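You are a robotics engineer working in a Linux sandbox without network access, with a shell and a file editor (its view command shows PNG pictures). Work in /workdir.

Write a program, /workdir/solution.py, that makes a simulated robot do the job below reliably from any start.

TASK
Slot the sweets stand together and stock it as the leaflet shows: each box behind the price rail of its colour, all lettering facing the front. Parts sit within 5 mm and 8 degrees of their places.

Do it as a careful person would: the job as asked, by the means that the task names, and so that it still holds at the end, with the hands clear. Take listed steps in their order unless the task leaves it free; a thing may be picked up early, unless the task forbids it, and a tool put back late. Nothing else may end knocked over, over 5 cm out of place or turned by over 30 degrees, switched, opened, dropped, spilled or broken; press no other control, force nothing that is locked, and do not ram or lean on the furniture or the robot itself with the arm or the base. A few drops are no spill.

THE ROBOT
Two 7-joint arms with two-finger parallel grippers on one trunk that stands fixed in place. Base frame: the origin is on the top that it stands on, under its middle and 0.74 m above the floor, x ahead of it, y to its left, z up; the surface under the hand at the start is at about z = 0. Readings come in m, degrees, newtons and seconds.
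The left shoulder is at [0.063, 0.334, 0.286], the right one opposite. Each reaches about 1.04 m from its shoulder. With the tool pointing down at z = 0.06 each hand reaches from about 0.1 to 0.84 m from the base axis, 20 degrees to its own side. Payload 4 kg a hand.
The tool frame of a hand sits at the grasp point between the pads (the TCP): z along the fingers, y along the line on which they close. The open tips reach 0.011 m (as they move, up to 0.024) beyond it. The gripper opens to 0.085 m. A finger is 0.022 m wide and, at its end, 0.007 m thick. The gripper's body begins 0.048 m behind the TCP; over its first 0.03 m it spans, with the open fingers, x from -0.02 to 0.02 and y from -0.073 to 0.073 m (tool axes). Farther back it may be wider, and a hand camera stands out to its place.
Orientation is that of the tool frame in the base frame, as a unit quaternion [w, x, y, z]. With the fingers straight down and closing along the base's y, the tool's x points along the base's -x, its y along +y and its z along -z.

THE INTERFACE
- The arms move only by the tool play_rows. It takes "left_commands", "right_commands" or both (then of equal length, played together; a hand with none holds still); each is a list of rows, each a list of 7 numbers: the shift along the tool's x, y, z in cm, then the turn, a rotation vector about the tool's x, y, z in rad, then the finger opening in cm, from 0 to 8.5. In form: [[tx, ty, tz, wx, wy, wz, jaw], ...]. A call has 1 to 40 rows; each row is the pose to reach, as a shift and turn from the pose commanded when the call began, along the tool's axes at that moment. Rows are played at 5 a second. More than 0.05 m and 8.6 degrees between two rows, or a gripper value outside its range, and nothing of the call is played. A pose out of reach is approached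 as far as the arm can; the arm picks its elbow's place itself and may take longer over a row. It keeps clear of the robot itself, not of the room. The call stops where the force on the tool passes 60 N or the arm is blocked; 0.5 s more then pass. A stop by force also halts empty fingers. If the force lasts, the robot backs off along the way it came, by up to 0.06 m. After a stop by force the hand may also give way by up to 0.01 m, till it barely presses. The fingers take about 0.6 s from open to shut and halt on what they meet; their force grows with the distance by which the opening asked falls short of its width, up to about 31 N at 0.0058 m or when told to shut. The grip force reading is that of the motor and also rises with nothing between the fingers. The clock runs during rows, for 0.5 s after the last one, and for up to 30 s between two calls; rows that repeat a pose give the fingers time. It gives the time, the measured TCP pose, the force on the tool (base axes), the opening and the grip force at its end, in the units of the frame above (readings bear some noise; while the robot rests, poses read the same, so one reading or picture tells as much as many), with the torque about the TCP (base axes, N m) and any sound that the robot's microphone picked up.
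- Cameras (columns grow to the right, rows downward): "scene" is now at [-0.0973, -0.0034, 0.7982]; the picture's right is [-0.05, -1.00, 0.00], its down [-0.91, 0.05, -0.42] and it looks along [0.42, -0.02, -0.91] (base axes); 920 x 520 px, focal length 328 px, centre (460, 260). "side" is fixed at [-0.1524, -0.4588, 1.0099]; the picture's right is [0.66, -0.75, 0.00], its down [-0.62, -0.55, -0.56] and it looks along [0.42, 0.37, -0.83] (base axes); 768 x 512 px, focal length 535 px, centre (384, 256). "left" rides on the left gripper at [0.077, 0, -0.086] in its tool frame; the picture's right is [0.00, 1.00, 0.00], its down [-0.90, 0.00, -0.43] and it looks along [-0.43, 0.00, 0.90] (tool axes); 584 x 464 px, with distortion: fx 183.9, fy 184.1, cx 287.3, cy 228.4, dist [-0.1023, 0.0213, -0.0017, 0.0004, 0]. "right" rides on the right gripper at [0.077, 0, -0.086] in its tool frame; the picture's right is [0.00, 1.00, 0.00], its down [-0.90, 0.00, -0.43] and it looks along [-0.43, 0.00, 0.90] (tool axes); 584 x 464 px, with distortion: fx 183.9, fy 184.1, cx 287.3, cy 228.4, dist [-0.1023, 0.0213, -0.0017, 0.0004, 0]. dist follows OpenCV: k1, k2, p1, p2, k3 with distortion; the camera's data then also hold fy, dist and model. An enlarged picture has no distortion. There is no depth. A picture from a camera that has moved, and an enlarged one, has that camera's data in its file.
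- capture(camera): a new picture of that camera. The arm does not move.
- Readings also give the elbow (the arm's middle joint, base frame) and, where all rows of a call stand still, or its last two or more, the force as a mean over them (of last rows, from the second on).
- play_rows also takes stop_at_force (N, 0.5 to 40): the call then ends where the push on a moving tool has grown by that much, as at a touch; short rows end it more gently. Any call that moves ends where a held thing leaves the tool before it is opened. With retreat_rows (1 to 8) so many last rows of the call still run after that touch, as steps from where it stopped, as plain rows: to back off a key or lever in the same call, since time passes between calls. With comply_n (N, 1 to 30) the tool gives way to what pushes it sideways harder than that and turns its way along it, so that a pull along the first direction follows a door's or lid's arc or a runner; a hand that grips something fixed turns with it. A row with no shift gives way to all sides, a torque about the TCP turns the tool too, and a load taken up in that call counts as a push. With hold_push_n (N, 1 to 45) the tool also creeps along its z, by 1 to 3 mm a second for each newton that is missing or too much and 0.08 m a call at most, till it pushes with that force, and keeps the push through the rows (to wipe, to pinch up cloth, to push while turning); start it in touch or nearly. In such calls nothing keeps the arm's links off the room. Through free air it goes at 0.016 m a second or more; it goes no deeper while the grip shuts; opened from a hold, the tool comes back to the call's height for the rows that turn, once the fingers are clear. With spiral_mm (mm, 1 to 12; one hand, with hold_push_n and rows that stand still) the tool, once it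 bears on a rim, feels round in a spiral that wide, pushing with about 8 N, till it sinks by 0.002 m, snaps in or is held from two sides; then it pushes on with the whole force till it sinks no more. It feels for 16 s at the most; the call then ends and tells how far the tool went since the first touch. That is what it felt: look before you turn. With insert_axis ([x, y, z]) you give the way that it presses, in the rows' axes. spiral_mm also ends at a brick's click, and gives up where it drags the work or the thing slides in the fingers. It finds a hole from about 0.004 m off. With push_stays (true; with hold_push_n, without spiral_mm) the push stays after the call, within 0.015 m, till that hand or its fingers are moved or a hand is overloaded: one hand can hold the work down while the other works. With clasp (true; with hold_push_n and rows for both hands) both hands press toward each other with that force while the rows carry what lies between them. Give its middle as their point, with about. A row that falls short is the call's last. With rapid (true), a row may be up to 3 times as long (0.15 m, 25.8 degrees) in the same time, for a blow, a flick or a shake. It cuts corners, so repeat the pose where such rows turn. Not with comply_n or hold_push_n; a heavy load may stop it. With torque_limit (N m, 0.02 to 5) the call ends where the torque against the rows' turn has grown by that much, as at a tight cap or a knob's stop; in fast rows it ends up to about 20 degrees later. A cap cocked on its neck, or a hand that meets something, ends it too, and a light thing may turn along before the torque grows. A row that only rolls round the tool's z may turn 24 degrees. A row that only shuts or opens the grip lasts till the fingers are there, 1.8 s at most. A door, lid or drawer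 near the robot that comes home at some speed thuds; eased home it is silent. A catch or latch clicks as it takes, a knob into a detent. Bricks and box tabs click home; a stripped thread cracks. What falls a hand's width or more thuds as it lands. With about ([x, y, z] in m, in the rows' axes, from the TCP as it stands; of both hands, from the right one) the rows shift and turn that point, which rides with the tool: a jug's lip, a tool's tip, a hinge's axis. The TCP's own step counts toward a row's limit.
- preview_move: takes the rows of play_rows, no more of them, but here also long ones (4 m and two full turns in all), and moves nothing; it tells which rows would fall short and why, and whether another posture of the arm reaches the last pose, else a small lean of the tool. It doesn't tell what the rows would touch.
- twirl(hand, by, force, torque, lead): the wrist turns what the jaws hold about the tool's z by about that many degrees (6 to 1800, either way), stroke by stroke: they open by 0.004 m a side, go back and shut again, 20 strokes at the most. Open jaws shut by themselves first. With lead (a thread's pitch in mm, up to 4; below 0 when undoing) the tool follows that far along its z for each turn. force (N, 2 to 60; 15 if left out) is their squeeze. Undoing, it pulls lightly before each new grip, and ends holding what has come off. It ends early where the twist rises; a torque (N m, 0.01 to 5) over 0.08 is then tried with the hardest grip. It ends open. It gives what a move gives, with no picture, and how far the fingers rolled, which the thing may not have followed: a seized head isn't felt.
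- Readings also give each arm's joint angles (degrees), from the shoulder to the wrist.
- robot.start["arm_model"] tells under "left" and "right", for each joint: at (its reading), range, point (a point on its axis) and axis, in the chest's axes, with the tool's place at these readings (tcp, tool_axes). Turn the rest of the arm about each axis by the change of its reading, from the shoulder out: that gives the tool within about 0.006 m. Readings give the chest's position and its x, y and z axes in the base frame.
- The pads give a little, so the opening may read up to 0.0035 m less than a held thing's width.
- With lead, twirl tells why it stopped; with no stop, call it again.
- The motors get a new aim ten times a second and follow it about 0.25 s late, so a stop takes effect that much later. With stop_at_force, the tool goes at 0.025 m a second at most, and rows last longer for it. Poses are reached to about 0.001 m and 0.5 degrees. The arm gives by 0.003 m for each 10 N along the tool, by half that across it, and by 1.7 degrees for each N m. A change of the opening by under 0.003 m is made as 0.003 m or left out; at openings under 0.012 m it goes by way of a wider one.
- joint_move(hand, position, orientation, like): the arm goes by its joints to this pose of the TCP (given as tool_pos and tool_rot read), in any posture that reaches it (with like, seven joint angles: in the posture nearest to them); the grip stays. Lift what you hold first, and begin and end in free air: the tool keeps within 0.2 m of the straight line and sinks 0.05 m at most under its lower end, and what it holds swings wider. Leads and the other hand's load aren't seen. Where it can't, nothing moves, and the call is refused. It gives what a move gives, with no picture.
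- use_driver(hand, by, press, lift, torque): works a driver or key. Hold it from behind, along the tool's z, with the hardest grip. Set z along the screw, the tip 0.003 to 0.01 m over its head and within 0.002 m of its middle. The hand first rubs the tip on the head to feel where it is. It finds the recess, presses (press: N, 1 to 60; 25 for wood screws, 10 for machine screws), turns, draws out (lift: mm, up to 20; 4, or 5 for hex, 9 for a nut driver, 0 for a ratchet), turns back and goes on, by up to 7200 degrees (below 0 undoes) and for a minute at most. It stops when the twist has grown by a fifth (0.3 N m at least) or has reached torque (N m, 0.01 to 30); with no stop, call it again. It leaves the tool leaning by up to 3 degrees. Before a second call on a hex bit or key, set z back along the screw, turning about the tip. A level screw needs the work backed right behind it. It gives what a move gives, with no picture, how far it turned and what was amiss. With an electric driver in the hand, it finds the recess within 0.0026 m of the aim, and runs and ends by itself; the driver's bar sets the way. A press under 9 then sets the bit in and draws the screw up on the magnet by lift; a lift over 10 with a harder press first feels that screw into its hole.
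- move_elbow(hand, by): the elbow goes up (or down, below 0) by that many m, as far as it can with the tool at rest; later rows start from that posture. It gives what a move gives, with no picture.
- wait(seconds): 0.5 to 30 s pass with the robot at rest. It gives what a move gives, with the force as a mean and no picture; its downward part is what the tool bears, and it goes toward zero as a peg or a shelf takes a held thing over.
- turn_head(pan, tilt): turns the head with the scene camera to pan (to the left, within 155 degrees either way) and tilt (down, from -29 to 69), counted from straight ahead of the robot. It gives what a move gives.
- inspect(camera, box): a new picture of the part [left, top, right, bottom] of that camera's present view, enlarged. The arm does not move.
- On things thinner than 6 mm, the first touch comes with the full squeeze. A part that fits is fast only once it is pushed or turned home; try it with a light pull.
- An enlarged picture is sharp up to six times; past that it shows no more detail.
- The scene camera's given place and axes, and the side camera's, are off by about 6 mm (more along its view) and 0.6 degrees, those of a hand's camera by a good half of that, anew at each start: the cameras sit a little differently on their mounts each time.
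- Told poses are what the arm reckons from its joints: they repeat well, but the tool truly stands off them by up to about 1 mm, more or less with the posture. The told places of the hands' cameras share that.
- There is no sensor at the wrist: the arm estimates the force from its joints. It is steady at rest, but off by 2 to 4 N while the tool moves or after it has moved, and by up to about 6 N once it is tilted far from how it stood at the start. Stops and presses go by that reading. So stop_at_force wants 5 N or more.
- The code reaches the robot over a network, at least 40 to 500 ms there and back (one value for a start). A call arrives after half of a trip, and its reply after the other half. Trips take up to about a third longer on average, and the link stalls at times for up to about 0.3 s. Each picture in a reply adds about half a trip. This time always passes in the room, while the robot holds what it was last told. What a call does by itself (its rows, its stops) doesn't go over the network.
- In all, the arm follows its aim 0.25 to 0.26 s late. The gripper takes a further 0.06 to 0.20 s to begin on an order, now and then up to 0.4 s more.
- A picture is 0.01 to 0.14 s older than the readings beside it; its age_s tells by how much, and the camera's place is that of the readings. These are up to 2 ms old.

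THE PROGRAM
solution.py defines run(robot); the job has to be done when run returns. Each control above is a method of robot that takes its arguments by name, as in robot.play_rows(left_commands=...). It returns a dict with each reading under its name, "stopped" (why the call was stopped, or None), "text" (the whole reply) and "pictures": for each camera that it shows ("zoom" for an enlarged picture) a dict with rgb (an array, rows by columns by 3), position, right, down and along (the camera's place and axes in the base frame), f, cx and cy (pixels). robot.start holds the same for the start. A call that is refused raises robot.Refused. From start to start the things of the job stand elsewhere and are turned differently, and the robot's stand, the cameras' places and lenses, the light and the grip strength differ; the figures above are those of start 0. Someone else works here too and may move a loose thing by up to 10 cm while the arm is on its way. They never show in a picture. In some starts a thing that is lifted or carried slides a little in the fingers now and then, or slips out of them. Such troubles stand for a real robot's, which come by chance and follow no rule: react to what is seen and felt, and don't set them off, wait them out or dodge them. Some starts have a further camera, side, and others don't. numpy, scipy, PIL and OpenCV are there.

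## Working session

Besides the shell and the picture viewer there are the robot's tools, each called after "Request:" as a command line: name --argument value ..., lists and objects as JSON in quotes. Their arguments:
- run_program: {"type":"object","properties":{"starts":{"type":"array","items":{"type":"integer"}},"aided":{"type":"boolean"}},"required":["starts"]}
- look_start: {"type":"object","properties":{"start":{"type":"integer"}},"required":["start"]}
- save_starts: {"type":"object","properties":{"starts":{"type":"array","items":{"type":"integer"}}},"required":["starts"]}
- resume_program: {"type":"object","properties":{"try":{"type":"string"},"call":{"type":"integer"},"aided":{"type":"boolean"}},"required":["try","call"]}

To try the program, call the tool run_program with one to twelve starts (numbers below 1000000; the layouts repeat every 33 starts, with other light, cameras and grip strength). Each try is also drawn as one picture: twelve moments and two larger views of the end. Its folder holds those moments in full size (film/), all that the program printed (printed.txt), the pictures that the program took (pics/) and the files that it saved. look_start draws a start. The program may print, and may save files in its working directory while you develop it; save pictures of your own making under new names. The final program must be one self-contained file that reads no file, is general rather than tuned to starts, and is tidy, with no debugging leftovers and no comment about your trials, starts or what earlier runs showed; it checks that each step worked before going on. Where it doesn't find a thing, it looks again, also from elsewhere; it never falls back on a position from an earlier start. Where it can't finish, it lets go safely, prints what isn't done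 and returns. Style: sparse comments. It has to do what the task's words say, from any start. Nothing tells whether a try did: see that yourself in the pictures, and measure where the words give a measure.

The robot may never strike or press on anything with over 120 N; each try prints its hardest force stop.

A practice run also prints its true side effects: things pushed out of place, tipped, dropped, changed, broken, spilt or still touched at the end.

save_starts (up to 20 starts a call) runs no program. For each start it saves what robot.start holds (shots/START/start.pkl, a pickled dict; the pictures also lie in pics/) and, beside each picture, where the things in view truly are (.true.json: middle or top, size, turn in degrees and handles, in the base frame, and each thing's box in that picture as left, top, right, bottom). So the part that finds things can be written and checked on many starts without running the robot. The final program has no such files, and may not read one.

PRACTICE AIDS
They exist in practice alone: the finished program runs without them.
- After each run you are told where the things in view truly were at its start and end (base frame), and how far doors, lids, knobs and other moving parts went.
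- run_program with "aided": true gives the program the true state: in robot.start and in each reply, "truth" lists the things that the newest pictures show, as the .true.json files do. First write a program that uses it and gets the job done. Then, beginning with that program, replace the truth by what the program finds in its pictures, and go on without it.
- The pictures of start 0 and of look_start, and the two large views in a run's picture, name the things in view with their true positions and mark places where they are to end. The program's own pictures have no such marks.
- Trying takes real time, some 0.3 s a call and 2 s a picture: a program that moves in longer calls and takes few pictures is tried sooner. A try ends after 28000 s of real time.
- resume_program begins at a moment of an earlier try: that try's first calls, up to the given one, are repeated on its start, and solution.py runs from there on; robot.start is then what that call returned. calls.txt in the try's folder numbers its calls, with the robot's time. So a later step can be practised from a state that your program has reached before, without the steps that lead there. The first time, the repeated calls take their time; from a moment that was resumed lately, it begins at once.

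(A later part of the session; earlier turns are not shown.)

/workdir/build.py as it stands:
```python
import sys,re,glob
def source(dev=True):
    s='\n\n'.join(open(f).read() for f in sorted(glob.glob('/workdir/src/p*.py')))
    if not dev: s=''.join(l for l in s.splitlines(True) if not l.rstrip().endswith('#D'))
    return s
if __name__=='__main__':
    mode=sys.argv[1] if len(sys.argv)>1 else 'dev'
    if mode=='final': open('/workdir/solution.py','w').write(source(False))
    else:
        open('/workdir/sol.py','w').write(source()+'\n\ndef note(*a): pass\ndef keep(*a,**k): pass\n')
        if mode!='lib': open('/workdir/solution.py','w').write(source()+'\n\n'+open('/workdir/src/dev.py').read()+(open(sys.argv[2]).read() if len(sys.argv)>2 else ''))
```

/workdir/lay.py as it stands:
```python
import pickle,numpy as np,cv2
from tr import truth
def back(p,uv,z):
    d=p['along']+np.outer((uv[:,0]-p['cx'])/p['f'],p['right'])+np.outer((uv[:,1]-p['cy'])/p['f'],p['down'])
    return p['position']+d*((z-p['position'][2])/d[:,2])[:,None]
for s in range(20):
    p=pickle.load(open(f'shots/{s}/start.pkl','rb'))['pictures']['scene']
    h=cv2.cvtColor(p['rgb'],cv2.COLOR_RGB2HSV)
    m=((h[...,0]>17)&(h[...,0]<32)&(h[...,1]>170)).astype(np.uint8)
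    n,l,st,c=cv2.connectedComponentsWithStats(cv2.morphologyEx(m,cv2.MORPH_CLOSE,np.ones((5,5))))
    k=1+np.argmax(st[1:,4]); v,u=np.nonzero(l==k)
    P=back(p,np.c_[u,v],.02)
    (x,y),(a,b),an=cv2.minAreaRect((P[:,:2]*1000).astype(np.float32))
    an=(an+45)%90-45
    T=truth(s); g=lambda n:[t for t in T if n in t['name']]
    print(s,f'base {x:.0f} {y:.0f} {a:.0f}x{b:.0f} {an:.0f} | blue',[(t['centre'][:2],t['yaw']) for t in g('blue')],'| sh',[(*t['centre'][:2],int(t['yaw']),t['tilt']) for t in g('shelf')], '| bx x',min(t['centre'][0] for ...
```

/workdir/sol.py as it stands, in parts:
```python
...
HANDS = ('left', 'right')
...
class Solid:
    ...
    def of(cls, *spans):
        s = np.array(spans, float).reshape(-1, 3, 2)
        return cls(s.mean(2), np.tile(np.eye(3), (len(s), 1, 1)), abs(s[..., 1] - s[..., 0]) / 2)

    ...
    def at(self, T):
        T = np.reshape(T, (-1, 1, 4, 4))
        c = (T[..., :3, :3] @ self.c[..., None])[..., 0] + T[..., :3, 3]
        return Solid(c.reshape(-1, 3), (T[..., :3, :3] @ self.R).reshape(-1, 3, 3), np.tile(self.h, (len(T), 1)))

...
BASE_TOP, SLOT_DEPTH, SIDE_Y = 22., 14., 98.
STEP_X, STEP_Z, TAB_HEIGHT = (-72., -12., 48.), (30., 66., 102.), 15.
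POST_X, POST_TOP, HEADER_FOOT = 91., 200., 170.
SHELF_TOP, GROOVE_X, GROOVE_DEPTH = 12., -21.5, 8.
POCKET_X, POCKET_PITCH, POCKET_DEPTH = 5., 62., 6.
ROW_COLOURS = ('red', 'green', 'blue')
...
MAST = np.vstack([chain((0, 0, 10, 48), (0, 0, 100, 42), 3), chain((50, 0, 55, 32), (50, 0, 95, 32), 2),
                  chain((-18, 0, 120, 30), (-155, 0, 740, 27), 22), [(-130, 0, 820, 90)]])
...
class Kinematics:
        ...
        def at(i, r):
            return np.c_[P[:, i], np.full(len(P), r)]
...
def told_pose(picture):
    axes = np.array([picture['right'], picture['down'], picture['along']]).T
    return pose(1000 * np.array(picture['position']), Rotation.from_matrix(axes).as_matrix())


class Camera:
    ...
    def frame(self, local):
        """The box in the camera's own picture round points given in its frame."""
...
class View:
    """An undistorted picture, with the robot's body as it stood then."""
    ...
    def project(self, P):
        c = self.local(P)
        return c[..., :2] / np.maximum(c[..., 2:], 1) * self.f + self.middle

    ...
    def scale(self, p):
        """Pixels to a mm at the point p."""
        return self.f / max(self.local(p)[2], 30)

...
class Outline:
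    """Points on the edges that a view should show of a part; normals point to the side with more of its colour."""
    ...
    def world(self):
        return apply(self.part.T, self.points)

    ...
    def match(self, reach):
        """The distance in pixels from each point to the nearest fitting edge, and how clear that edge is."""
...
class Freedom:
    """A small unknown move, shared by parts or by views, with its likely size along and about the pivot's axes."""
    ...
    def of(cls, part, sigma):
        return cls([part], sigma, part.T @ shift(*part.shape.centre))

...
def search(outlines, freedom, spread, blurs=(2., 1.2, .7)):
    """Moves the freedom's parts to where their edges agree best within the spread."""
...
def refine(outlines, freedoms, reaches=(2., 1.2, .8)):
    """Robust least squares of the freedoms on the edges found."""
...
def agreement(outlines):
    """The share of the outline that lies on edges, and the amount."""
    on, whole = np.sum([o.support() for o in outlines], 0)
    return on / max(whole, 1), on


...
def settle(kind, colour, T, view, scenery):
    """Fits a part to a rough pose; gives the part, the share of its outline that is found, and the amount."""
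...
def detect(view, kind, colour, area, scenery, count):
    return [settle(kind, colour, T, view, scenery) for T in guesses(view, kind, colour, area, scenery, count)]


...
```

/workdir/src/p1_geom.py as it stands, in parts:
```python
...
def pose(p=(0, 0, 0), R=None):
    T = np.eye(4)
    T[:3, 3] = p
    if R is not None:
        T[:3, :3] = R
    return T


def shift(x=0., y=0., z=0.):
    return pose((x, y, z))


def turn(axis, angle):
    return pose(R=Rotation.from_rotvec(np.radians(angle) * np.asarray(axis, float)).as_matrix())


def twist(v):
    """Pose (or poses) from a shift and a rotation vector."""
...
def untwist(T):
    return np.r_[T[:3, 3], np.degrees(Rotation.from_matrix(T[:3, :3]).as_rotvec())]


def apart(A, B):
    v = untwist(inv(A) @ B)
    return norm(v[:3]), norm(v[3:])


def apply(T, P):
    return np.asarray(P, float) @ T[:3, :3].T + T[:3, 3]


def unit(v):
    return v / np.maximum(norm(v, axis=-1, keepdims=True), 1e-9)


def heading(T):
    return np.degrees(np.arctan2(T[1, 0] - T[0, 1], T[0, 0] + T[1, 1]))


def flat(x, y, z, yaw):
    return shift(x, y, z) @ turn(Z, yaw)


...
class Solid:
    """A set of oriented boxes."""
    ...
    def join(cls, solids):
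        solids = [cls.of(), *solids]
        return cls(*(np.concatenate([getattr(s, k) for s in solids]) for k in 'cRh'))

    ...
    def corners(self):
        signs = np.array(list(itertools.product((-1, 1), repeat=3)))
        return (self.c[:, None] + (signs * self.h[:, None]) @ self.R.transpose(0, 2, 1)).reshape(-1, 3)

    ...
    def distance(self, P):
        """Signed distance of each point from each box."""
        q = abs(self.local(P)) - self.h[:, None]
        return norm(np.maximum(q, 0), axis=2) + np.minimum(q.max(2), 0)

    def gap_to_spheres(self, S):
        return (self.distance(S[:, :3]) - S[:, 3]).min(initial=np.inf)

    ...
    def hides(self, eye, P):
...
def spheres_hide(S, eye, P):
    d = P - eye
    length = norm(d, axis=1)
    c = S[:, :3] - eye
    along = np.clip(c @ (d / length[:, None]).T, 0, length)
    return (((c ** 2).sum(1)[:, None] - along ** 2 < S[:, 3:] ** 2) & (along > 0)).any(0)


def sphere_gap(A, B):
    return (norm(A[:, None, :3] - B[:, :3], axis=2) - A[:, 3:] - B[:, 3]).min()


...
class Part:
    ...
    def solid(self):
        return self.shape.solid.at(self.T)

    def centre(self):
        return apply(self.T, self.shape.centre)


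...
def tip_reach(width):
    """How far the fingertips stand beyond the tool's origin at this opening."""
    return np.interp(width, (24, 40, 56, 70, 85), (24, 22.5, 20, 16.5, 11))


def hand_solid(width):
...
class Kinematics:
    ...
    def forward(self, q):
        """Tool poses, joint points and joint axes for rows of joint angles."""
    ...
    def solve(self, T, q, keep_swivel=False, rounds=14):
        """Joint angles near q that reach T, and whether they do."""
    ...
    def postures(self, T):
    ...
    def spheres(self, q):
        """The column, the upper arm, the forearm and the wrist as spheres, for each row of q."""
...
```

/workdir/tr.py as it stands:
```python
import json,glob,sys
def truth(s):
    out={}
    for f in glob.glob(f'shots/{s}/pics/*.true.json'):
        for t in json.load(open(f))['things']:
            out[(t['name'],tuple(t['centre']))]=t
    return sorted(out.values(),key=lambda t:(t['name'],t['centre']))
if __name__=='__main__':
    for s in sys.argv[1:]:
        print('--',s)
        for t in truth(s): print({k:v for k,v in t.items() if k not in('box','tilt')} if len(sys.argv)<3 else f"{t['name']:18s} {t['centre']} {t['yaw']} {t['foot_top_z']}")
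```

View /workdir/m.png

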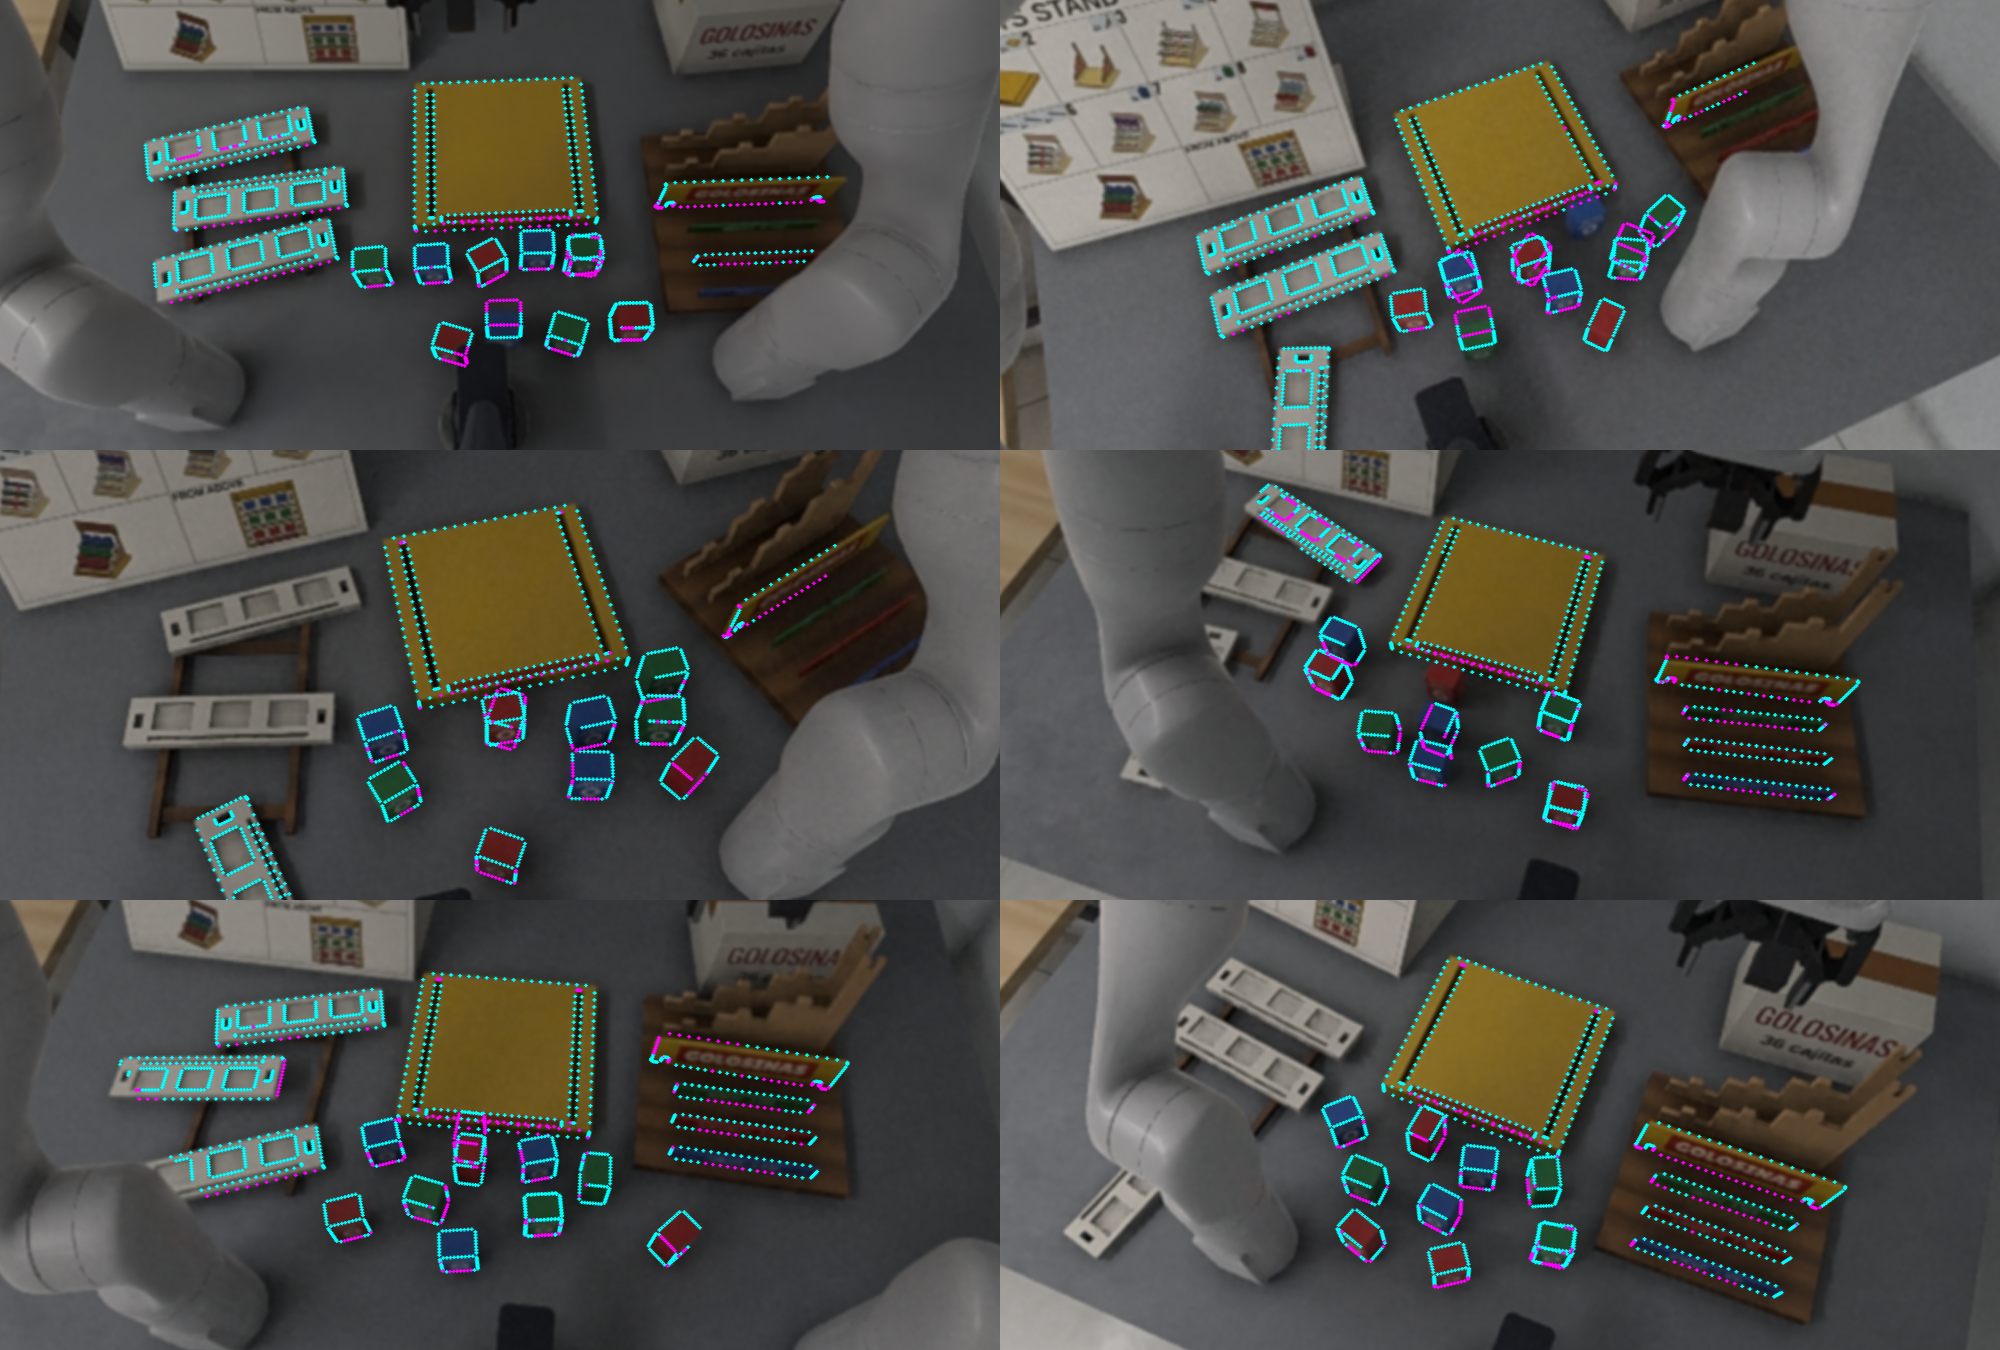

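```bash
cd /workdir/src && cat > p3_robot.py <<'E'
# ---------------------------------------------------------------- the robot

class Setback(Exception):
    """A step went wrong, and may be tried anew."""


class Dropped(Setback):
    pass


class Arm:
    def __init__(self, start, name):
        self.name, self.kin = name, Kinematics(start, name)
        self.read(start)
        self.aim, self.jaw = self.T, min(85., self.width)
        self.held = self.grip = None

    def read(self, reply):
        w, x, y, z = reply[f'{self.name}_tool_rot']
        self.T = pose(1000 * np.array(reply[f'{self.name}_tool_pos']), Rotation.from_quat((x, y, z, w)).as_matrix())
        self.q = np.array(reply[f'{self.name}_joint angles'])
        self.width = 1000 * reply[f'{self.name}_grip_width']
        self.force = np.array(reply[f'{self.name}_ft_force'])

    def hand(self):
        return hand_solid(self.width).at(self.T)

    def rest(self, lean=25):
        """A posture that keeps the arm up and out of the way."""
        return np.array([0, -lean, 0, 45 + lean, 0, 105, 90 * np.sign(self.q[6] or 1)])


class Body:
    def __init__(self, robot):
        self.robot = robot
        start = robot.start
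        self.arms = [Arm(start, name) for name in HANDS]
        self.cameras = {name: Camera(start['pictures'][name]) for name in ('scene', *HANDS)}
        self.head = told_pose(start['pictures']['scene'])
        self.mounts = {a.name: inv(a.T) @ told_pose(start['pictures'][a.name]) for a in self.arms}

    def other(self, arm):
        return self.arms[arm is self.arms[0]]

    def call(self, name, **arguments):
        try:
            reply = getattr(self.robot, name)(**arguments)
        except self.robot.Refused as refusal:
            raise Setback(f'{name} was refused: {refusal}')
        if 'left_tool_pos' in reply:
            for arm in self.arms:
                arm.read(reply)
                if arm.held:
                    arm.held.T = arm.T @ arm.grip
        return reply

    def rows(self, arm, poses, jaw):
        steps = [untwist(inv(arm.aim) @ T) for T in poses]
        return {f'{arm.name}_commands': [[*map(float, v[:3] / 10), *map(float, np.radians(v[3:])), float(jaw) / 10]
                                         for v in steps]}

    def line(self, A, B, step):
        v = untwist(inv(A) @ B)
        tilt = norm(v[3:5])
        n = int(np.ceil(max(1, norm(v[:3]) / step, norm(v[3:]) / (20 if tilt < .01 and norm(v[:3]) < .01 else 8))))
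        return list(A @ twist(np.outer(np.arange(1, n + 1) / n, v)))

    def play(self, arm, poses, jaw=None, **options):
        """Moves through the poses; tells whether it got to the last."""
        jaw = arm.jaw if jaw is None else jaw
        for i in range(0, len(poses), 40):
            batch, before = poses[i:i + 40], arm.aim
            reply = self.call('play_rows', **self.rows(arm, batch, jaw), **options)
            arm.aim, arm.jaw = batch[-1], jaw
            if reply['stopped'] or apart(arm.T, arm.aim)[0] > 8:
                path = [T for A, B in zip([before] + batch, batch) for T in self.line(A, B, .3)]
                arm.aim = min(path, key=lambda T: sum(apart(T, arm.T)))
                self.check_hold(arm, reply)
                return False
            if 'hold_push_n' in options:
                arm.aim = arm.T
            self.check_hold(arm, reply)
        return True

    def check_hold(self, arm, reply):
        if arm.held and arm.width < arm.held_width - 1.8:
            part, arm.held = arm.held, None
            raise Dropped(f'the {part} slipped out of the fingers')

    def move(self, arm, T, step=40., **options):
        return self.play(arm, self.line(arm.aim, T, step), **options)

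    def reaches(self, arm, T):
        reply = self.call('preview_move', **self.rows(arm, self.line(arm.aim, T, 30), arm.jaw))
        return not reply.get(f'{arm.name} hand would fall short')

    def set_jaw(self, arm, jaw):
        self.play(arm, [arm.aim], jaw=jaw)

    def swing(self, arm, q):
        T = arm.kin.forward(q)[0][0]
        x, y, z, w = Rotation.from_matrix(T[:3, :3]).as_quat()
        reply = self.call('joint_move', hand=arm.name, position=[float(v) / 1000 for v in T[:3, 3]],
                          orientation=[float(v) for v in (w, x, y, z)], like=[float(v) for v in q])
        arrived = not reply['stopped'] and apart(arm.T, T)[0] < 8
        arm.aim = T if arrived else arm.T
        self.check_hold(arm, reply)
        if not arrived:
            raise Setback(f'the {arm.name} arm was stopped on its way')

    def face_table(self):
        self.call('turn_head', pan=0, tilt=66)
        self.head = told_pose(self.call('capture', camera='scene')['pictures']['scene'])

    def blockers(self):
        return (Solid.join(arm.hand() for arm in self.arms),
                np.vstack([MAST[:-4]] + [arm.kin.spheres(arm.q)[0] for arm in self.arms]))

    def camera_pose(self, name):
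        return self.head if name == 'scene' else self.arms[HANDS.index(name)].T @ self.mounts[name]

    def look(self, name, P):
        """An enlarged picture of the points P."""
        camera = self.cameras[name]
        box = camera.frame(apply(inv(self.camera_pose(name) @ camera.offset), P))
        picture = self.call('inspect', camera=name, box=box)['pictures']['zoom']
        if name in HANDS:
            arm = self.arms[HANDS.index(name)]
            arm.T = pose(arm.T[:3, 3], (told_pose(picture) @ inv(self.mounts[name]))[:3, :3])
            if arm.held:
                arm.held.T = arm.T @ arm.grip
        return View(picture, camera, *self.blockers())
E
cat > p4_plan.py <<'E'
# ---------------------------------------------------------------- planning

HOVER = 60.
TILTS = ((0, 0.), (15, 2.), (-15, 2.), (30, 5.), (-30, 5.), (45, 10.), (-45, 10.))


def along_y(offsets, heights):
    return [((0, y, z), abs(y) / 12 + 2 * i) for y in offsets for i, z in enumerate(heights)]


# For each kind: the closing axis, the width there, openings to come with, the one to leave with, fingertip spots.
HOLDS = {
    'side': [(Y, 8, (24,), 22, [((34, 0, 78), 0), ((29, 0, 76), 1), ((40, 0, 80), 1), ((-12, 0, 46), 8)], 0)],
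    'shelf': [(X, 56, (70, 64), 66, along_y((0, 18, -18, 36, -36, 54, -54, 70, -70), (2.5,)), 0)],
    'header': [(X, 5, (22,), 18, along_y((0, 30, -30, 60, -60), (38,)), 0)],
    'rail': [(X, 4, (20, 14), 13, along_y((0, 20, -20, 40, -40, 60, -60, 72, -72), (12,)), 0)],
    'box': [(Y, 40, (54, 47), 48, along_y((0,), (34, 42)), 0), (X, 30, (44, 37), 37, along_y((0,), (36, 44)), 6)],
}


class Grasp:
    """A pose of the tool in a part's frame."""

    def __init__(self, G, width, openings, release, cost):
        self.G, self.width, self.openings, self.release, self.cost = G, width, openings, release, cost


def grasps(kind):
    out = []
    for axis, width, openings, release, spots, extra in HOLDS[kind]:
        for (spot, price), (tilt, toll), sign in itertools.product(spots, TILTS, (1, -1)):
            R = np.array([np.cross(sign * axis, -Z), sign * axis, -Z]).T
            lift = 9 * np.sin(np.radians(abs(tilt))) if kind in ('shelf', 'rail') else 0
            G = shift(*spot) @ shift(z=lift) @ turn(axis, tilt) @ pose(R=R) @ shift(z=-tip_reach(width))
            out.append(Grasp(G, width, openings, release, extra + price + toll))
    return sorted(out, key=lambda g: g.cost)


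GRASPS = {kind: grasps(kind) for kind in HOLDS}


class Room:
    """What an arm has to keep clear of."""

    def __init__(self, solid, spheres, clutter, right_limit):
        self.solid, self.spheres, self.clutter, self.right_limit = solid, spheres, clutter, right_limit

    def hand_gap(self, hand, enough=8.):
        gap = min(hand.gap(self.solid, enough), hand.gap_to_spheres(self.spheres) - 8, hand.corners()[:, 2].min() + 3)
        near = self.clutter[norm(self.clutter[:, :2] - hand.c[:, :2].mean(0), axis=1) < 150]
        return min(gap, hand.distance(near).min(initial=np.inf))

    def arm_gap(self, arm, q):
        S = arm.kin.spheres(q)
        moving, outer = S[:, 10:].reshape(-1, 4), S[:, 22:].reshape(-1, 4)
        return min(self.solid.gap_to_spheres(moving), sphere_gap(moving, self.spheres), sphere_gap(outer, S[0, :9]),
                   (moving[:, 1] - moving[:, 3]).min() - self.right_limit, (moving[:, 2] - moving[:, 3]).min())


def own_gap(arm, q, hand):
    return hand.gap_to_spheres(arm.kin.spheres(q)[0, :9])


def stances(arm, room, T, up, width):
    """Postures that hover over the tool pose T and can come straight down to it, with their costs."""
    if not 245 < norm(apply(T, (0, 0, -309)) - arm.kin.points[1]) < 728:
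        return []
    high = arm.kin.postures(pose(HOVER * up) @ T)
    if not len(high) or own_gap(arm, high[0], hand_solid(width).at([T, pose(HOVER * up) @ T])) < 14:
        return []
    low, ok = arm.kin.solve(T, high)
    margin = np.minimum(arm.kin.margin(high), arm.kin.margin(low))
    out = []
    for a, b, spare in zip(high[ok], low[ok], margin[ok]):
        gap = room.arm_gap(arm, [a, b]) if spare > 4 else 0
        if gap > 12:
            out.append((max(0, 22 - spare) / 2 + abs(a[2]) / 25 + max(0, 45 - gap) / 6 + max(0, 18 - abs(b[5])) / 3, a))
    return out


def travel(a, b):
    return abs(a - b).max() / 60


class Plan:
    def __init__(self, cost, arm, grasp, opening, pick, goal, lean, place):
        self.cost, self.arm, self.grasp, self.opening, self.pick = cost, arm, grasp, opening, pick
        self.goal, self.lean, self.place = goal, lean, place


def crowding(gap):
    return 1.5 * max(0, 6 - gap)


def pick_gap(room, part, grasp, opening):
    T = part.T @ grasp.G
    up = upward(part)
    way = [pose(h * up) @ T for h in (0, 25, HOVER)]
    hand = hand_solid(opening).at(way)
    if hand.gap(part.solid(), 3.) < 2.9:
        return 0
    return room.hand_gap(Solid.join([hand, hand_solid(grasp.width).at(T)]))


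def place_gap(room, T, grasp):
    way = [shift(z=h) @ T for h in (0, 25, HOVER)]
    return room.hand_gap(Solid.join([hand_solid(grasp.release).at(way), hand_solid(grasp.width).at(T)]))


def upward(part):
    R = part.T[:3, :3]
    i = abs(R[2]).argmax()
    return R[:, i] * np.sign(R[2, i])


def best_place(arm, room, goals, grasp, G, q):
    """The cheapest of the goals for a part that is held so, as cost, goal, lean and posture."""
    options = []
    for goal, leans in goals:
        for lean in leans:
            T = goal @ turn(Y, -lean) @ G
            gap = place_gap(room, T, grasp)
            if gap > 2.5:
                options += [(crowding(gap) + cost + min(travel(a, b) + c for c, a in q), goal, lean, b)
                            for cost, b in stances(arm, room, T, Z, grasp.release)]
                break
    return min(options, key=lambda o: o[0], default=None)


def best_plan(part, goals, rooms, tolls, banned=()):
    """The cheapest way for one of the arms to take the part to one of the goals."""
    best, found = None, 0
    for grasp in GRASPS[part.kind]:
        if best and (grasp.cost + 2 > best.cost or found > 8):
            break
        for arm, room in rooms.items():
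            T = part.T @ grasp.G
            if (arm, grasp) in banned or not 245 < norm(apply(T, (0, 0, -309)) - arm.kin.points[1]) < 728:
                continue
            gap, opening = max((min(pick_gap(room, part, grasp, w), 6) - 1.5 * i, w)
                               for i, w in enumerate(grasp.openings))
            if gap < (2. if opening == grasp.openings[0] else .5):
                continue
            picks = [(c + travel(arm.q, q) / 2, q) for c, q in stances(arm, room, T, upward(part), opening)]
            place = best_place(arm, room, goals, grasp, grasp.G, picks) if picks else None
            if place:
                found += 1
                cost = grasp.cost + crowding(gap) + place[0] + tolls[arm]
                if not best or cost < best.cost:
                    pick = min(picks, key=lambda p: p[0] + travel(p[1], place[3]))[1]
                    best = Plan(cost, arm, grasp, opening, pick, *place[1:])
    return best


def sweep_gap(arm, room, q):
    T = arm.kin.forward(q)[0]
    load = [hand_solid(max(arm.width, arm.jaw))] + ([arm.held.shape.solid.at(arm.grip)] if arm.held else [])
    hand = Solid.join(load).at(T)
    return min(hand.gap(room.solid, 30.), hand.gap_to_spheres(room.spheres) - 5, hand.corners()[:, 2].min() - 12,
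               own_gap(arm, q[0], hand), hand.corners()[:, 1].min() - room.right_limit, room.arm_gap(arm, q))


def free_swing(arm, room, a, b):
    q = np.linspace(a, b, int(abs(a - b).max() / 3) + 2)
    return sweep_gap(arm, room, q) >= min(22, sweep_gap(arm, room, q[[0, -1]]) - 2)


def legs(arm, a, b):
    """The swing from a to b, cut so that the tool keeps near a straight line on each leg."""
    P = arm.kin.forward(np.linspace(a, b, 13))[0][:, :3, 3]
    stray = norm(P - np.linspace(P[0], P[-1], 13), axis=1).max()
    if stray < 140 and P[:, 2].min() > min(P[0, 2], P[-1, 2]) - 30:
        return [b]
    return legs(arm, a, (a + b) / 2) + legs(arm, (a + b) / 2, b)


def route(arm, room, goal):
    """How far to rise first, the postures to swing through, and how far to sink at the end."""
    def raised(q):
        out, T = [(0, q)], arm.kin.forward(q)[0][0]
        for h in (50, 100, 160, 230, 300):
            higher, ok = arm.kin.solve(shift(z=h) @ T, out[-1][1])
            pair = np.linspace(out[-1][1], higher[0], 4)
            if not ok[0] or arm.kin.margin(higher)[0] < 5 or \
                    sweep_gap(arm, room, pair) < min(8, sweep_gap(arm, room, pair[:1]) - 1):
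                break
            out.append((h, higher[0]))
        return out

    if free_swing(arm, room, arm.q, goal):
        return 0, legs(arm, arm.q, goal), 0
    pairs = sorted(itertools.product(raised(arm.q), raised(goal)), key=lambda p: p[0][0] + p[1][0])
    for (rise, a), (sink, b) in pairs:
        if free_swing(arm, room, a, b):
            return rise, legs(arm, a, b), sink
    for attempt in range(120):
        (rise, a), (sink, b) = pairs[-1 - RANDOM.integers(min(len(pairs), 8))]
        mix = RANDOM.uniform(size=7)
        via = a * mix + b * (1 - mix) + RANDOM.uniform(size=7) * (0, -30, 0, -25, 0, 25, 0)
        if arm.kin.margin(via)[0] > 5 and sweep_gap(arm, room, via[None]) > 25 \
                and free_swing(arm, room, a, via) and free_swing(arm, room, via, b):
            return rise, legs(arm, a, via) + legs(arm, via, b), sink
    raise Setback(f'no free way for the {arm.name} arm')
E
cd /workdir; python3 tr.py 0 | head -20; python3 tr.py 4 x; python3 lay.py | cut -c1-60
```

```text
-- 0
{'name': 'blue price rail', 'centre': [0.142, -0.361, 0.023], 'size': [0.17, 0.004, 0.026], 'yaw': -91.0, 'foot_top_z': [0.01, 0.036]}
{'name': 'green price rail', 'centre': [0.23, -0.361, 0.023], 'size': [0.17, 0.004, 0.026], 'yaw': -91.0, 'foot_top_z': [0.01, 0.036]}
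{'name': 'gum box', 'centre': [0.108, -0.028, 0.028], 'size': [0.04, 0.03, 0.056], 'yaw': -94.0, 'foot_top_z': [0.0, 0.056]}
{'name': 'gum box', 'centre': [0.198, 0.056, 0.028], 'size': [0.04, 0.03, 0.056], 'yaw': -89.0, 'foot_top_z': [0.0, 0.056]}
{'name': 'mint box', 'centre': [0.099, -0.104, 0.028], 'size': [0.04, 0.03, 0.056], 'yaw': -110.0, 'foot_top_z': [0.0, 0.056]}
{'name': 'mint box', 'centre': [0.197, 0.131, 0.028], 'size': [0.04, 0.03, 0.056], 'yaw': -85.0, 'foot_top_z': [0.0, 0.056]}
{'name': 'mint box', 'centre': [0.201, -0.134, 0.028], 'size': [0.04, 0.03, 0.056], 'yaw': -83.0, 'foot_top_z': [0.0, 0.056]}
{'name': 'red price rail', 'centre': [0.186, -0.361, 0.023], 'size': [0.17, 0.004, 0.026], 'yaw': -91.0, 'foot_top_z': [0.01, 0.036]}
{'name': 'stepped side', 'centre': [0.318, -0.362, 0.106], 'size': [0.204, 0.008, 0.2], 'yaw': -91.0, 'foot_top_z': [0.006, 0.206]}
{'name': 'stepped side', 'centre': [0.362, -0.363, 0.106], 'size': [0.204, 0.008, 0.2], 'yaw': -91.0, 'foot_top_z': [0.006, 0.206]}
{'name': 'toffee box', 'centre': [0.093, 0.033, 0.028], 'size': [0.04, 0.03, 0.056], 'yaw': -108.0, 'foot_top_z': [0.0, 0.056]}
{'name': 'toffee box', 'centre': [0.111, -0.183, 0.028], 'size': [0.04, 0.03, 0.056], 'yaw': 90.0, 'foot_top_z': [0.0, 0.056]}
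{'name': 'toffee box', 'centre': [0.196, -0.012, 0.028], 'size': [0.04, 0.03, 0.056], 'yaw': -63.0, 'foot_top_z': [0.0, 0.056]}
{'name': 'white shelf', 'centre': [0.218, 0.293, 0.018], 'size': [0.22, 0.056, 0.012], 'yaw': -77.0, 'foot_top_z': [0.012, 0.024]}
{'name': 'white shelf', 'centre': [0.305, 0.283, 0.018], 'size': [0.22, 0.056, 0.012], 'yaw': 96.0, 'foot_top_z': [0.012, 0.024]}
{'name': 'white shelf', 'centre': [0.393, 0.333, 0.018], 'size': [0.22, 0.056, 0.012], 'yaw': -77.0, 'foot_top_z': [0.012, 0.024]}
-- 4
blue price rail    [0.249, -0.206, 0.023] -79.0 [0.01, 0.036]
green price rail   [0.335, -0.19, 0.023] -79.0 [0.01, 0.036]
gum box            [0.161, 0.168, 0.028] -89.0 [0.0, 0.056]
gum box            [0.284, 0.336, 0.028] -96.0 [0.0, 0.056]
mint box           [0.179, 0.242, 0.028] -79.0 [0.0, 0.056]
mint box           [0.186, 0.091, 0.028] -52.0 [0.0, 0.056]
mint box           [0.266, 0.039, 0.028] -98.0 [0.0, 0.056]
red price rail     [0.292, -0.198, 0.023] -79.0 [0.01, 0.036]
stepped side       [0.422, -0.174, 0.106] -79.0 [0.006, 0.206]
stepped side       [0.465, -0.166, 0.106] -79.0 [0.006, 0.206]
toffee box         [0.16, 0.005, 0.028] -81.0 [0.0, 0.056]
toffee box         [0.234, 0.333, 0.028] 82.0 [0.0, 0.056]
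toffee box         [0.267, 0.188, 0.028] -98.0 [0.0, 0.056]
white shelf        [0.149, 0.502, 0.009] -177.0 [0.0, 0.018]
white shelf        [0.334, 0.495, 0.018] -91.0 [0.012, 0.024]
white shelf        [0.445, 0.458, 0.018] -110.0 [0.012, 0.024]
-- x
0 base 369 -26 240x228 -0 | blue [([0.142, -0.361], -91.0)] 
1 base 363 -189 226x244 1 | blue [([0.193, -0.542], -86.0)] 
2 base 419 -157 245x231 -0 | blue [([0.23, -0.532], -69.0)] 
3 base 424 -256 240x233 -0 | blue [([0.244, -0.626], -68.0)]
4 base 408 161 245x231 -0 | blue [([0.249, -0.206], -79.0)] 
5 base 419 -233 231x244 0 | blue [([0.145, -0.554], -99.0)] 
6 base 359 -181 223x237 0 | blue [([0.181, -0.523], -108.0)]
7 base 408 59 230x242 0 | blue [([0.28, -0.24], -94.0)] | sh
8 base 418 -147 229x245 0 | blue [([0.268, -0.489], -95.0)] 
9 base 397 161 239x228 -0 | blue [([0.229, -0.165], -88.0)] 
10 base 417 -47 240x229 -0 | blue [([0.227, -0.404], -84.0)]
11 base 423 56 250x234 -1 | blue [([0.196, -0.27], -103.0)] 
12 base 421 -145 232x240 1 | blue [([0.174, -0.503], -75.0)]
13 base 360 -98 243x228 -0 | blue [([0.208, -0.372], -87.0)]
14 base 412 -134 243x231 -0 | blue [([0.282, -0.521], -90.0)
15 base 413 62 238x227 -0 | blue [([0.258, -0.271], -100.0)]
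16 base 405 154 240x228 -0 | blue [([0.234, -0.146], -107.0)
17 base 367 -93 246x234 -1 | blue [([0.172, -0.434], -99.0)]
18 base 420 -134 227x238 0 | blue [([0.273, -0.415], -94.0)]
19 base 407 -243 244x232 -2 | blue [([0.237, -0.578], -102.0
```

```bash
cd /workdir/src && cat > p5_job.py <<'E'
# ---------------------------------------------------------------- the job

RACK_TOP, RACK_PITCH = 16., 44.
RACK_LEVEL = Solid.of((-2000, 2000, -2000, 2000, 0, RACK_TOP))
KIT = [('header', 'yellow', 1), *[('rail', c, 1) for c in ROW_COLOURS], ('side', 'tan', 2), ('shelf', 'white', 3),
       *[('box', c, 3) for c in ROW_COLOURS]]
# Likely errors along and about a part's axes: where it lies, in the fingers, and on its seat.
LYING = {'side': (6, 5, 1, 1.5, .4, 2), 'shelf': (5, 6, 5, 3, 8, 2.5), 'header': (5, 8, 1, .4, 2, 2),
         'rail': (6, 10, 1, .4, 3, 2.5), 'box': (8, 8, .8, .3, .3, 8)}
SEATED = {'side': (.5, .5, .15, .7, .08, .25), 'shelf': (.6, .6, .3, .15, .25, .3), 'header': (.6, .6, .3, .15, 1, .3),
          'rail': (.4, .5, .3, .2, 2, .25), 'box': (.8, .8, .3, .4, .4, 1.5)}


class Seat:
    """A place in the stand: it rests on supports, and the part enters it by depth."""

    def __init__(self, name, kind, colour, supports, spot, depth):
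        self.name, self.kind, self.colour = name, kind, colour
        self.supports, self.spot, self.depth = supports, np.array(spot, float), depth
        self.part = None

    def goal(self):
        frames = [s.part.T for s in self.supports]
        if len(frames) == 1:
            return frames[0] @ shift(*self.spot)
        left, right = (apply(T, self.spot + (0, 0, self.depth)) for T in frames)
        y = unit(left - right)
        x = unit(np.cross(y, Z))
        return pose((left + right) / 2, np.array([x, y, np.cross(x, y)]).T) @ shift(z=-self.depth)

    def goals(self):
        leans = (0, 2.5, 4, 5) if self.kind == 'rail' else (0,)
        return [(self.goal() @ turn(Z, a), leans) for a in ((0, 180) if self.kind == 'box' else (0,))]

    def error(self, T):
        """How the pose T is off the seat."""
        return min((untwist(inv(goal) @ T) for goal, _ in self.goals()), key=lambda v: abs(v[5]))


def leaflet(base):
    """The seats in the order of the leaflet's steps."""
    foot = Seat('base', 'base', 'yellow', [], (0, 0, 0), 0)
    foot.part = base
    sides = [Seat(f'{name} side', 'side', 'tan', [foot], (0, y, BASE_TOP - SLOT_DEPTH), SLOT_DEPTH)
             for name, y in zip(HANDS, (SIDE_Y, -SIDE_Y))]
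    shelves = [Seat(f'{name} shelf', 'shelf', 'white', sides, (x, 0, z), TAB_HEIGHT)
               for name, x, z in zip(('lowest', 'middle', 'top'), STEP_X, STEP_Z)]
    header = Seat('header', 'header', 'yellow', sides, (POST_X, 0, HEADER_FOOT), 15.)
    rows = list(zip(ROW_COLOURS, shelves))[::-1]
    rails = [Seat(f'{colour} rail', 'rail', colour, [shelf], (GROOVE_X, 0, SHELF_TOP - GROOVE_DEPTH), GROOVE_DEPTH)
             for colour, shelf in rows]
    boxes = [Seat(f'{name} {colour} box', 'box', colour, [shelf], (POCKET_X, y, SHELF_TOP - POCKET_DEPTH), POCKET_DEPTH)
             for colour, shelf in rows for name, y in (('left', POCKET_PITCH), ('middle', 0), ('right', -POCKET_PITCH))]
    return sides + shelves + [header] + rails + boxes


def patch(centre, x, y, z=(0, 60)):
    return np.array(list(itertools.product((-x, 0, x), (-y, 0, y), z))) + (*centre[:2], 0)


class Job:
    def __init__(self, robot):
        self.body = Body(robot)
        self.base = self.rack = None
        self.parts, self.seats = [], []
        self.clutter = np.zeros((0, 3))

    # ------------------------------------------------------------ what is known

    def stand(self):
        return [self.base] + [p for p in self.parts if p.seat]

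    def loose(self):
        held = [arm.held for arm in self.body.arms]
        return [p for p in self.parts if not p.seat and p not in held]

    def scenery(self, *without):
        solids = [p.solid() for p in [self.base] + self.parts if p not in without]
        if self.rack is not None:
            solids.append(Solid.of((-155, 101, -126, 126, 0, RACK_TOP)).at(self.rack))
        return Solid.join(solids)

    def backdrop(self):
        """Behind the work stand the leaflet, a carton and the wall: room that the arms keep out of."""
        x, y = self.base.T[:2, 3]
        shelves = [p.solid().corners()[:, 0].max() + 10 for p in self.loose() if p.kind == 'shelf']
        board = Solid.of((0, 150, 0, 640, 0, 320)).at(shift(max([x + 80] + shelves), y, 0) @ turn(Y, 17))
        return Solid.join([board, Solid.of((x + 115, x + 370, y - 600, y - 220, 0, 175),
                                           (x + 350, x + 500, y - 900, y + 900, 0, 1200))])

    def room(self, arm, *without, other=None):
        mate = self.body.other(arm)
        q = mate.q if other is None else other
        T = mate.kin.forward(q)[0]
        solids = [hand_solid(mate.width).at(T)] + ([mate.held.shape.solid.at(T @ mate.grip)] if mate.held else [])
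        if self.base:
            solids += [self.scenery(arm.held, mate.held, *without), self.backdrop()]
        limit = min(self.base.T[1, 3] - 625, -440) if self.base else -np.inf
        return Room(Solid.join(solids), np.vstack([MAST, mate.kin.spheres(q)[0]]), self.clutter, limit)

    # ------------------------------------------------------------ getting about

    def go(self, arm, q):
        body = self.body
        if abs(arm.q - q).max() < .7:
            return
        rise, postures, sink = route(arm, self.room(arm), q)
        note('route', arm.name, rise, len(postures), sink, np.round(q))  #D
        if rise and not body.move(arm, shift(z=rise) @ arm.aim, 25):
            raise Setback('the way up is blocked')
        for posture in postures:
            body.swing(arm, posture)
        if sink and not body.move(arm, shift(z=-sink) @ arm.aim, 25):
            raise Setback('the way down is blocked')

    def rest(self, arm, lean=25):
        self.go(arm, arm.rest(lean))

    def viewpoint(self, arm, P, distance, aside=0., roll=None):
        """A posture from which the arm's camera shows the points P."""
        target, room = P.mean(0), self.room(arm)
        out = unit((target - arm.kin.points[1]) * (1, 1, 0))
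        hand, options = hand_solid(arm.width), []
        for i, lean in enumerate((.15, .45, .8, -.3, -.7)):
            z = unit(lean * out + aside * np.cross(Z, out) - Z)
            x = unit(np.cross(np.cross(z, out), z))
            for a in range(0, 360, 30):
                T = pose(target - distance * z, np.array([x, np.cross(z, x), z]).T) @ turn(Z, a) @ shift(-60, 0, 86)
                eye = (T @ self.body.mounts[arm.name])[:3, 3]
                for q in arm.kin.postures(T)[:3]:
                    if arm.kin.margin(q)[0] > 10 and sweep_gap(arm, room, q[None]) > 28:
                        blocked = np.mean(spheres_hide(np.vstack([room.spheres, arm.kin.spheres(q)[0]]), eye, P)
                                          | hand.at(T).hides(eye, P))
                        wish = travel(arm.q, q) + (0 if roll is None else abs(q[6] - roll) / 15)
                        options.append((i + 12 * blocked + abs(q[2]) / 40 + wish, q))
            if options and min(o[0] for o in options) < i + 5:
                break
        if not options:
            raise Setback(f'the {arm.name} hand has no view of that place')
        return min(options, key=lambda o: o[0])[1]

    def peer(self, arm, P, distance, **wishes):
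        self.rest(self.body.other(arm))
        self.go(arm, self.viewpoint(arm, P, distance, **wishes))
        return self.body.look(arm.name, P)

    # ------------------------------------------------------------ finding things

    def find_base(self):
        body = self.body
        for name in ('scene', *HANDS):
            view = body.look(name, patch((380, 0), 260, 480))
            found = detect(view, 'base', 'yellow', (50, 800, -600, 600), Solid.of(), 2)
            keep('base', view, [r[0] for r in found], found)  #D
            for part, share, amount in sorted(found, key=lambda r: -r[2]):
                if share > .5 and amount > 70:
                    return part
        raise Setback('the base is not in sight')

    def register(self, view, spread=(3, 3, 3, .3, .3, .3)):
        """Corrects a view's pose by the stand."""
        parts = [p for p in self.stand() if p.kind in ('base', 'side', 'shelf')]
        outlines = [Outline(view, p, self.scenery(p)) for p in parts]
        before = self.base.T
        search(outlines, Freedom(parts, spread, before), spread)
        back = before @ inv(self.base.T)
        for member in parts + [view]:
            member.T = back @ member.T
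        refine([Outline(view, p, self.scenery(p)) for p in parts], [Freedom([view], spread)])
        return agreement([Outline(view, p, self.scenery(p)) for p in parts])

    def calibrate(self, arm, known):
        """Finds how the hand's camera sits, from three views of the base."""
        base, views = self.base, []
        P = apply(base.T, patch((0, 0), 135, 145, (0, BASE_TOP)))
        for aside, roll in ((.3, 110), (0, 0), (-.3, -110))[::int(np.sign(arm.q[6] or 1))]:
            views.append(self.peer(arm, P, 310, aside=aside, roll=roll))
        for view in views:
            self.register(view, (7, 7, 6, .6, .6, 1) if known else (16, 16, 8, 1, 1, 2))
        seen = [inv(v.T) @ base.T for v in views]
        outlines = [Outline(v, base, Solid.of()) for v in views]
        offset, placed = hand_eye([v.told for v in views], seen, base.T)
        base.T = placed
        for view, T in zip(views, seen):
            view.T = placed @ inv(T)
        note('calibration', arm.name, untwist(offset), untwist(placed), [untwist(inv(v.told @ offset) @ v.T) for v in views])  #D
        for v in views: keep('calibration', v, [base], agreement([Outline(v, base, Solid.of())]))  #D
        if min(agreement([o])[0] for o in outlines) < .5:
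            raise Setback(f'the {arm.name} camera does not show the base well')
        self.body.cameras[arm.name].offset = offset
        return views

    def sightings(self, view, kind, colour, count, known):
        x, y = self.base.T[:2, 3]
        area = (-160, x + 150, y - 640, y + 640)
        scenery = Solid.join(p.solid() for p in known if p.kind != 'box')
        if kind == 'side':
            if self.rack is None:
                return []
            starts = [self.rack @ shift(RACK_PITCH * i, 0, 6) @ turn(Z, a) for i in (1, 2) for a in (-90, 90)]
            return [settle(kind, colour, T, view, Solid.join([scenery, RACK_LEVEL])) for T in starts]
        if kind in ('header', 'rail'):
            scenery = Solid.join([scenery, RACK_LEVEL])
        return detect(view, kind, colour, area, scenery, count + 1)

    def take_stock(self, views):
        """Adds the parts that the views show and that are not known yet; tells which kinds are still lacking."""
        lacking = []
        for kind, colour, count in KIT:
            count -= sum((p.kind, p.colour) == (kind, colour) for p in self.parts)
            found = [(amount * share ** 2 * min(view.scale(part.centre()), 1.2), part)
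                     for view in (views if count else ())
                     for part, share, amount in self.sightings(view, kind, colour, count, [self.base] + self.parts)
                     if share > .5 and amount > .12 * len(part.shape.points)]
            for merit, part in sorted(found, key=lambda r: -r[0]):
                if count and part.solid().gap(Solid.join(p.solid() for p in [self.base] + self.parts)) > -3.:
                    self.parts.append(part)
                    note('found', part, np.round(untwist(part.T), 1), round(merit))  #D
                    count -= 1
                    if kind == 'header' and self.rack is None:
                        self.rack = flat(*part.T[:2, 3], 0, heading(part.T))
            lacking += [(kind, colour)] * count
        for v in views: keep('stock', v, self.parts, lacking, self)  #D
        return lacking

    def scene_views(self):
        for arm in self.body.arms:
            self.rest(arm)
        x, y = self.base.T[:2, 3]
        views = [self.body.look('scene', patch((x - 150, y + side * 260), 300, 400)) for side in (1, -1)]
        for view in views:
            result = self.register(view, (14, 14, 8, .6, .6, 1.5))
            note('scene', result, untwist(inv(view.told) @ view.T))  #D
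        self.body.cameras['scene'].offset = inv(views[0].told) @ views[0].T
        return views

    def survey(self):
        body = self.body
        for arm in sorted(body.arms, key=lambda a: -a.T[2, 3]):
            self.rest(arm)
        body.face_table()
        self.base = self.find_base()
        self.seats = leaflet(self.base)
        views = []
        for arm, side in zip(body.arms, (1, -1)):
            self.calibrate(arm, known=side < 0)
            x, y = self.base.T[:2, 3]
            views.append(self.peer(arm, patch((x - 150, y + side * 330), 200, 260), 450))
        lacking = self.take_stock(self.scene_views() + views)
        note('lacking', lacking)  #D


def hand_eye(told, seen, rough):
    """The camera's offset and the base's pose that best explain how the base was seen from the told poses."""
    def errors(v):
        base = rough @ twist(v[6:])
        rows = [untwist(inv(base) @ A @ twist(v[:6]) @ B) / (.4, .4, .5, .1, .1, .08) for A, B in zip(told, seen)]
        return np.r_[np.ravel(rows), v[:6] / (4, 4, 4, .5, .5, .5), base[2, 3] / .5, base[2, :2] / .001]

    v = np.zeros(12)
    for _ in range(4):
        e = errors(v)
        J = np.array([errors(v + d) - e for d in 1e-3 * np.eye(12)]).T / 1e-3
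        v -= np.linalg.lstsq(J, e, rcond=None)[0]
    return twist(v[:6]), rough @ twist(v[6:])
E
cat > p9_run.py <<'E'
def run(robot):
    job = Job(robot)
    job.survey()
E
cat > dev.py <<'E'
import pickle, time, traceback, sys, base64, zlib, io
np.set_printoptions(suppress=True, precision=2, linewidth=220)
_LOG = open('log.txt', 'w'); _N = [0, 0, 0.]; _T0 = time.time()
def note(*a):
    print('[%d %.0fs %.0fs]' % (_N[0], _N[2], time.time() - _T0), *a, file=_LOG, flush=True)
def keep(tag, view, parts, info=None, job=None):
    im = np.clip(view.rgb[..., ::-1] * 105, 0, 255).astype(np.uint8)
    for p in parts:
        o = Outline(view, p, job.scenery(p) if job else Solid.of())
        if not len(o.points): continue
        off, clear = o.match(1.); near = (abs(off) < max(1., .7 * view.scale(p.centre()))) & (clear > .25)
        for uv, k in zip(view.project(o.world()), near):
            cv2.circle(im, tuple(np.int32(uv * 16)), 16, (255, 255, 0) if k else (255, 0, 255), -1, cv2.LINE_AA, 4)
    _N[1] += 1
    cv2.imwrite('k%03d_%03d_%s.jpg' % (_N[1], _N[0], tag.replace(' ', '_')), im)
    if isinstance(info, list) and info and isinstance(info[0], tuple) and isinstance(info[0][0], Part): info = [np.round(r[1:], 2) for r in info]
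    note('keep', _N[1], tag, np.round(info, 2) if isinstance(info, tuple) else info)
class _Rec:
    def __init__(s, robot):
        s.r = robot; s.start = robot.start; s.Refused = robot.Refused; s.f = open('replies.pkl', 'wb'); s.dump('start', {}, s.start)
    def dump(s, name, k, r):
        r = dict(r)
        if 'pictures' in r: r['pictures'] = {c: {a: b for a, b in p.items() if a != 'rgb'} for c, p in r['pictures'].items()}
        pickle.dump((name, k, r), s.f); s.f.flush()
    def __getattr__(s, name):
        def f(**k):
            try: r = getattr(s.r, name)(**k)
            except s.Refused as e:
                note('REFUSED', name, e); s.dump(name, k, {'refused': str(e)}); raise
            _N[0] += 1; _N[2] = r.get('t', _N[2]); s.dump(name, k, r)
            if r.get('stopped'): note('  stop:', name, r['stopped'][:150])
            t = r.get('text', '')
            if 'sound' in t or 'heard' in t: note('  text:', [l for l in t.splitlines() if 'sound' in l or 'heard' in l])
            return r
        return f
_run = run
def run(robot):
    try: _run(_Rec(robot))
    except BaseException:
        note(traceback.format_exc()); print(traceback.format_exc()[-600:])
    note('end'); print('sim %.0f s, real %.0f s, cpu %.0f' % (_N[2], time.time() - _T0, time.process_time()))
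E
cd /workdir && python3 build.py dev && python3 -c "import sol"
```

```text
(no output)
```

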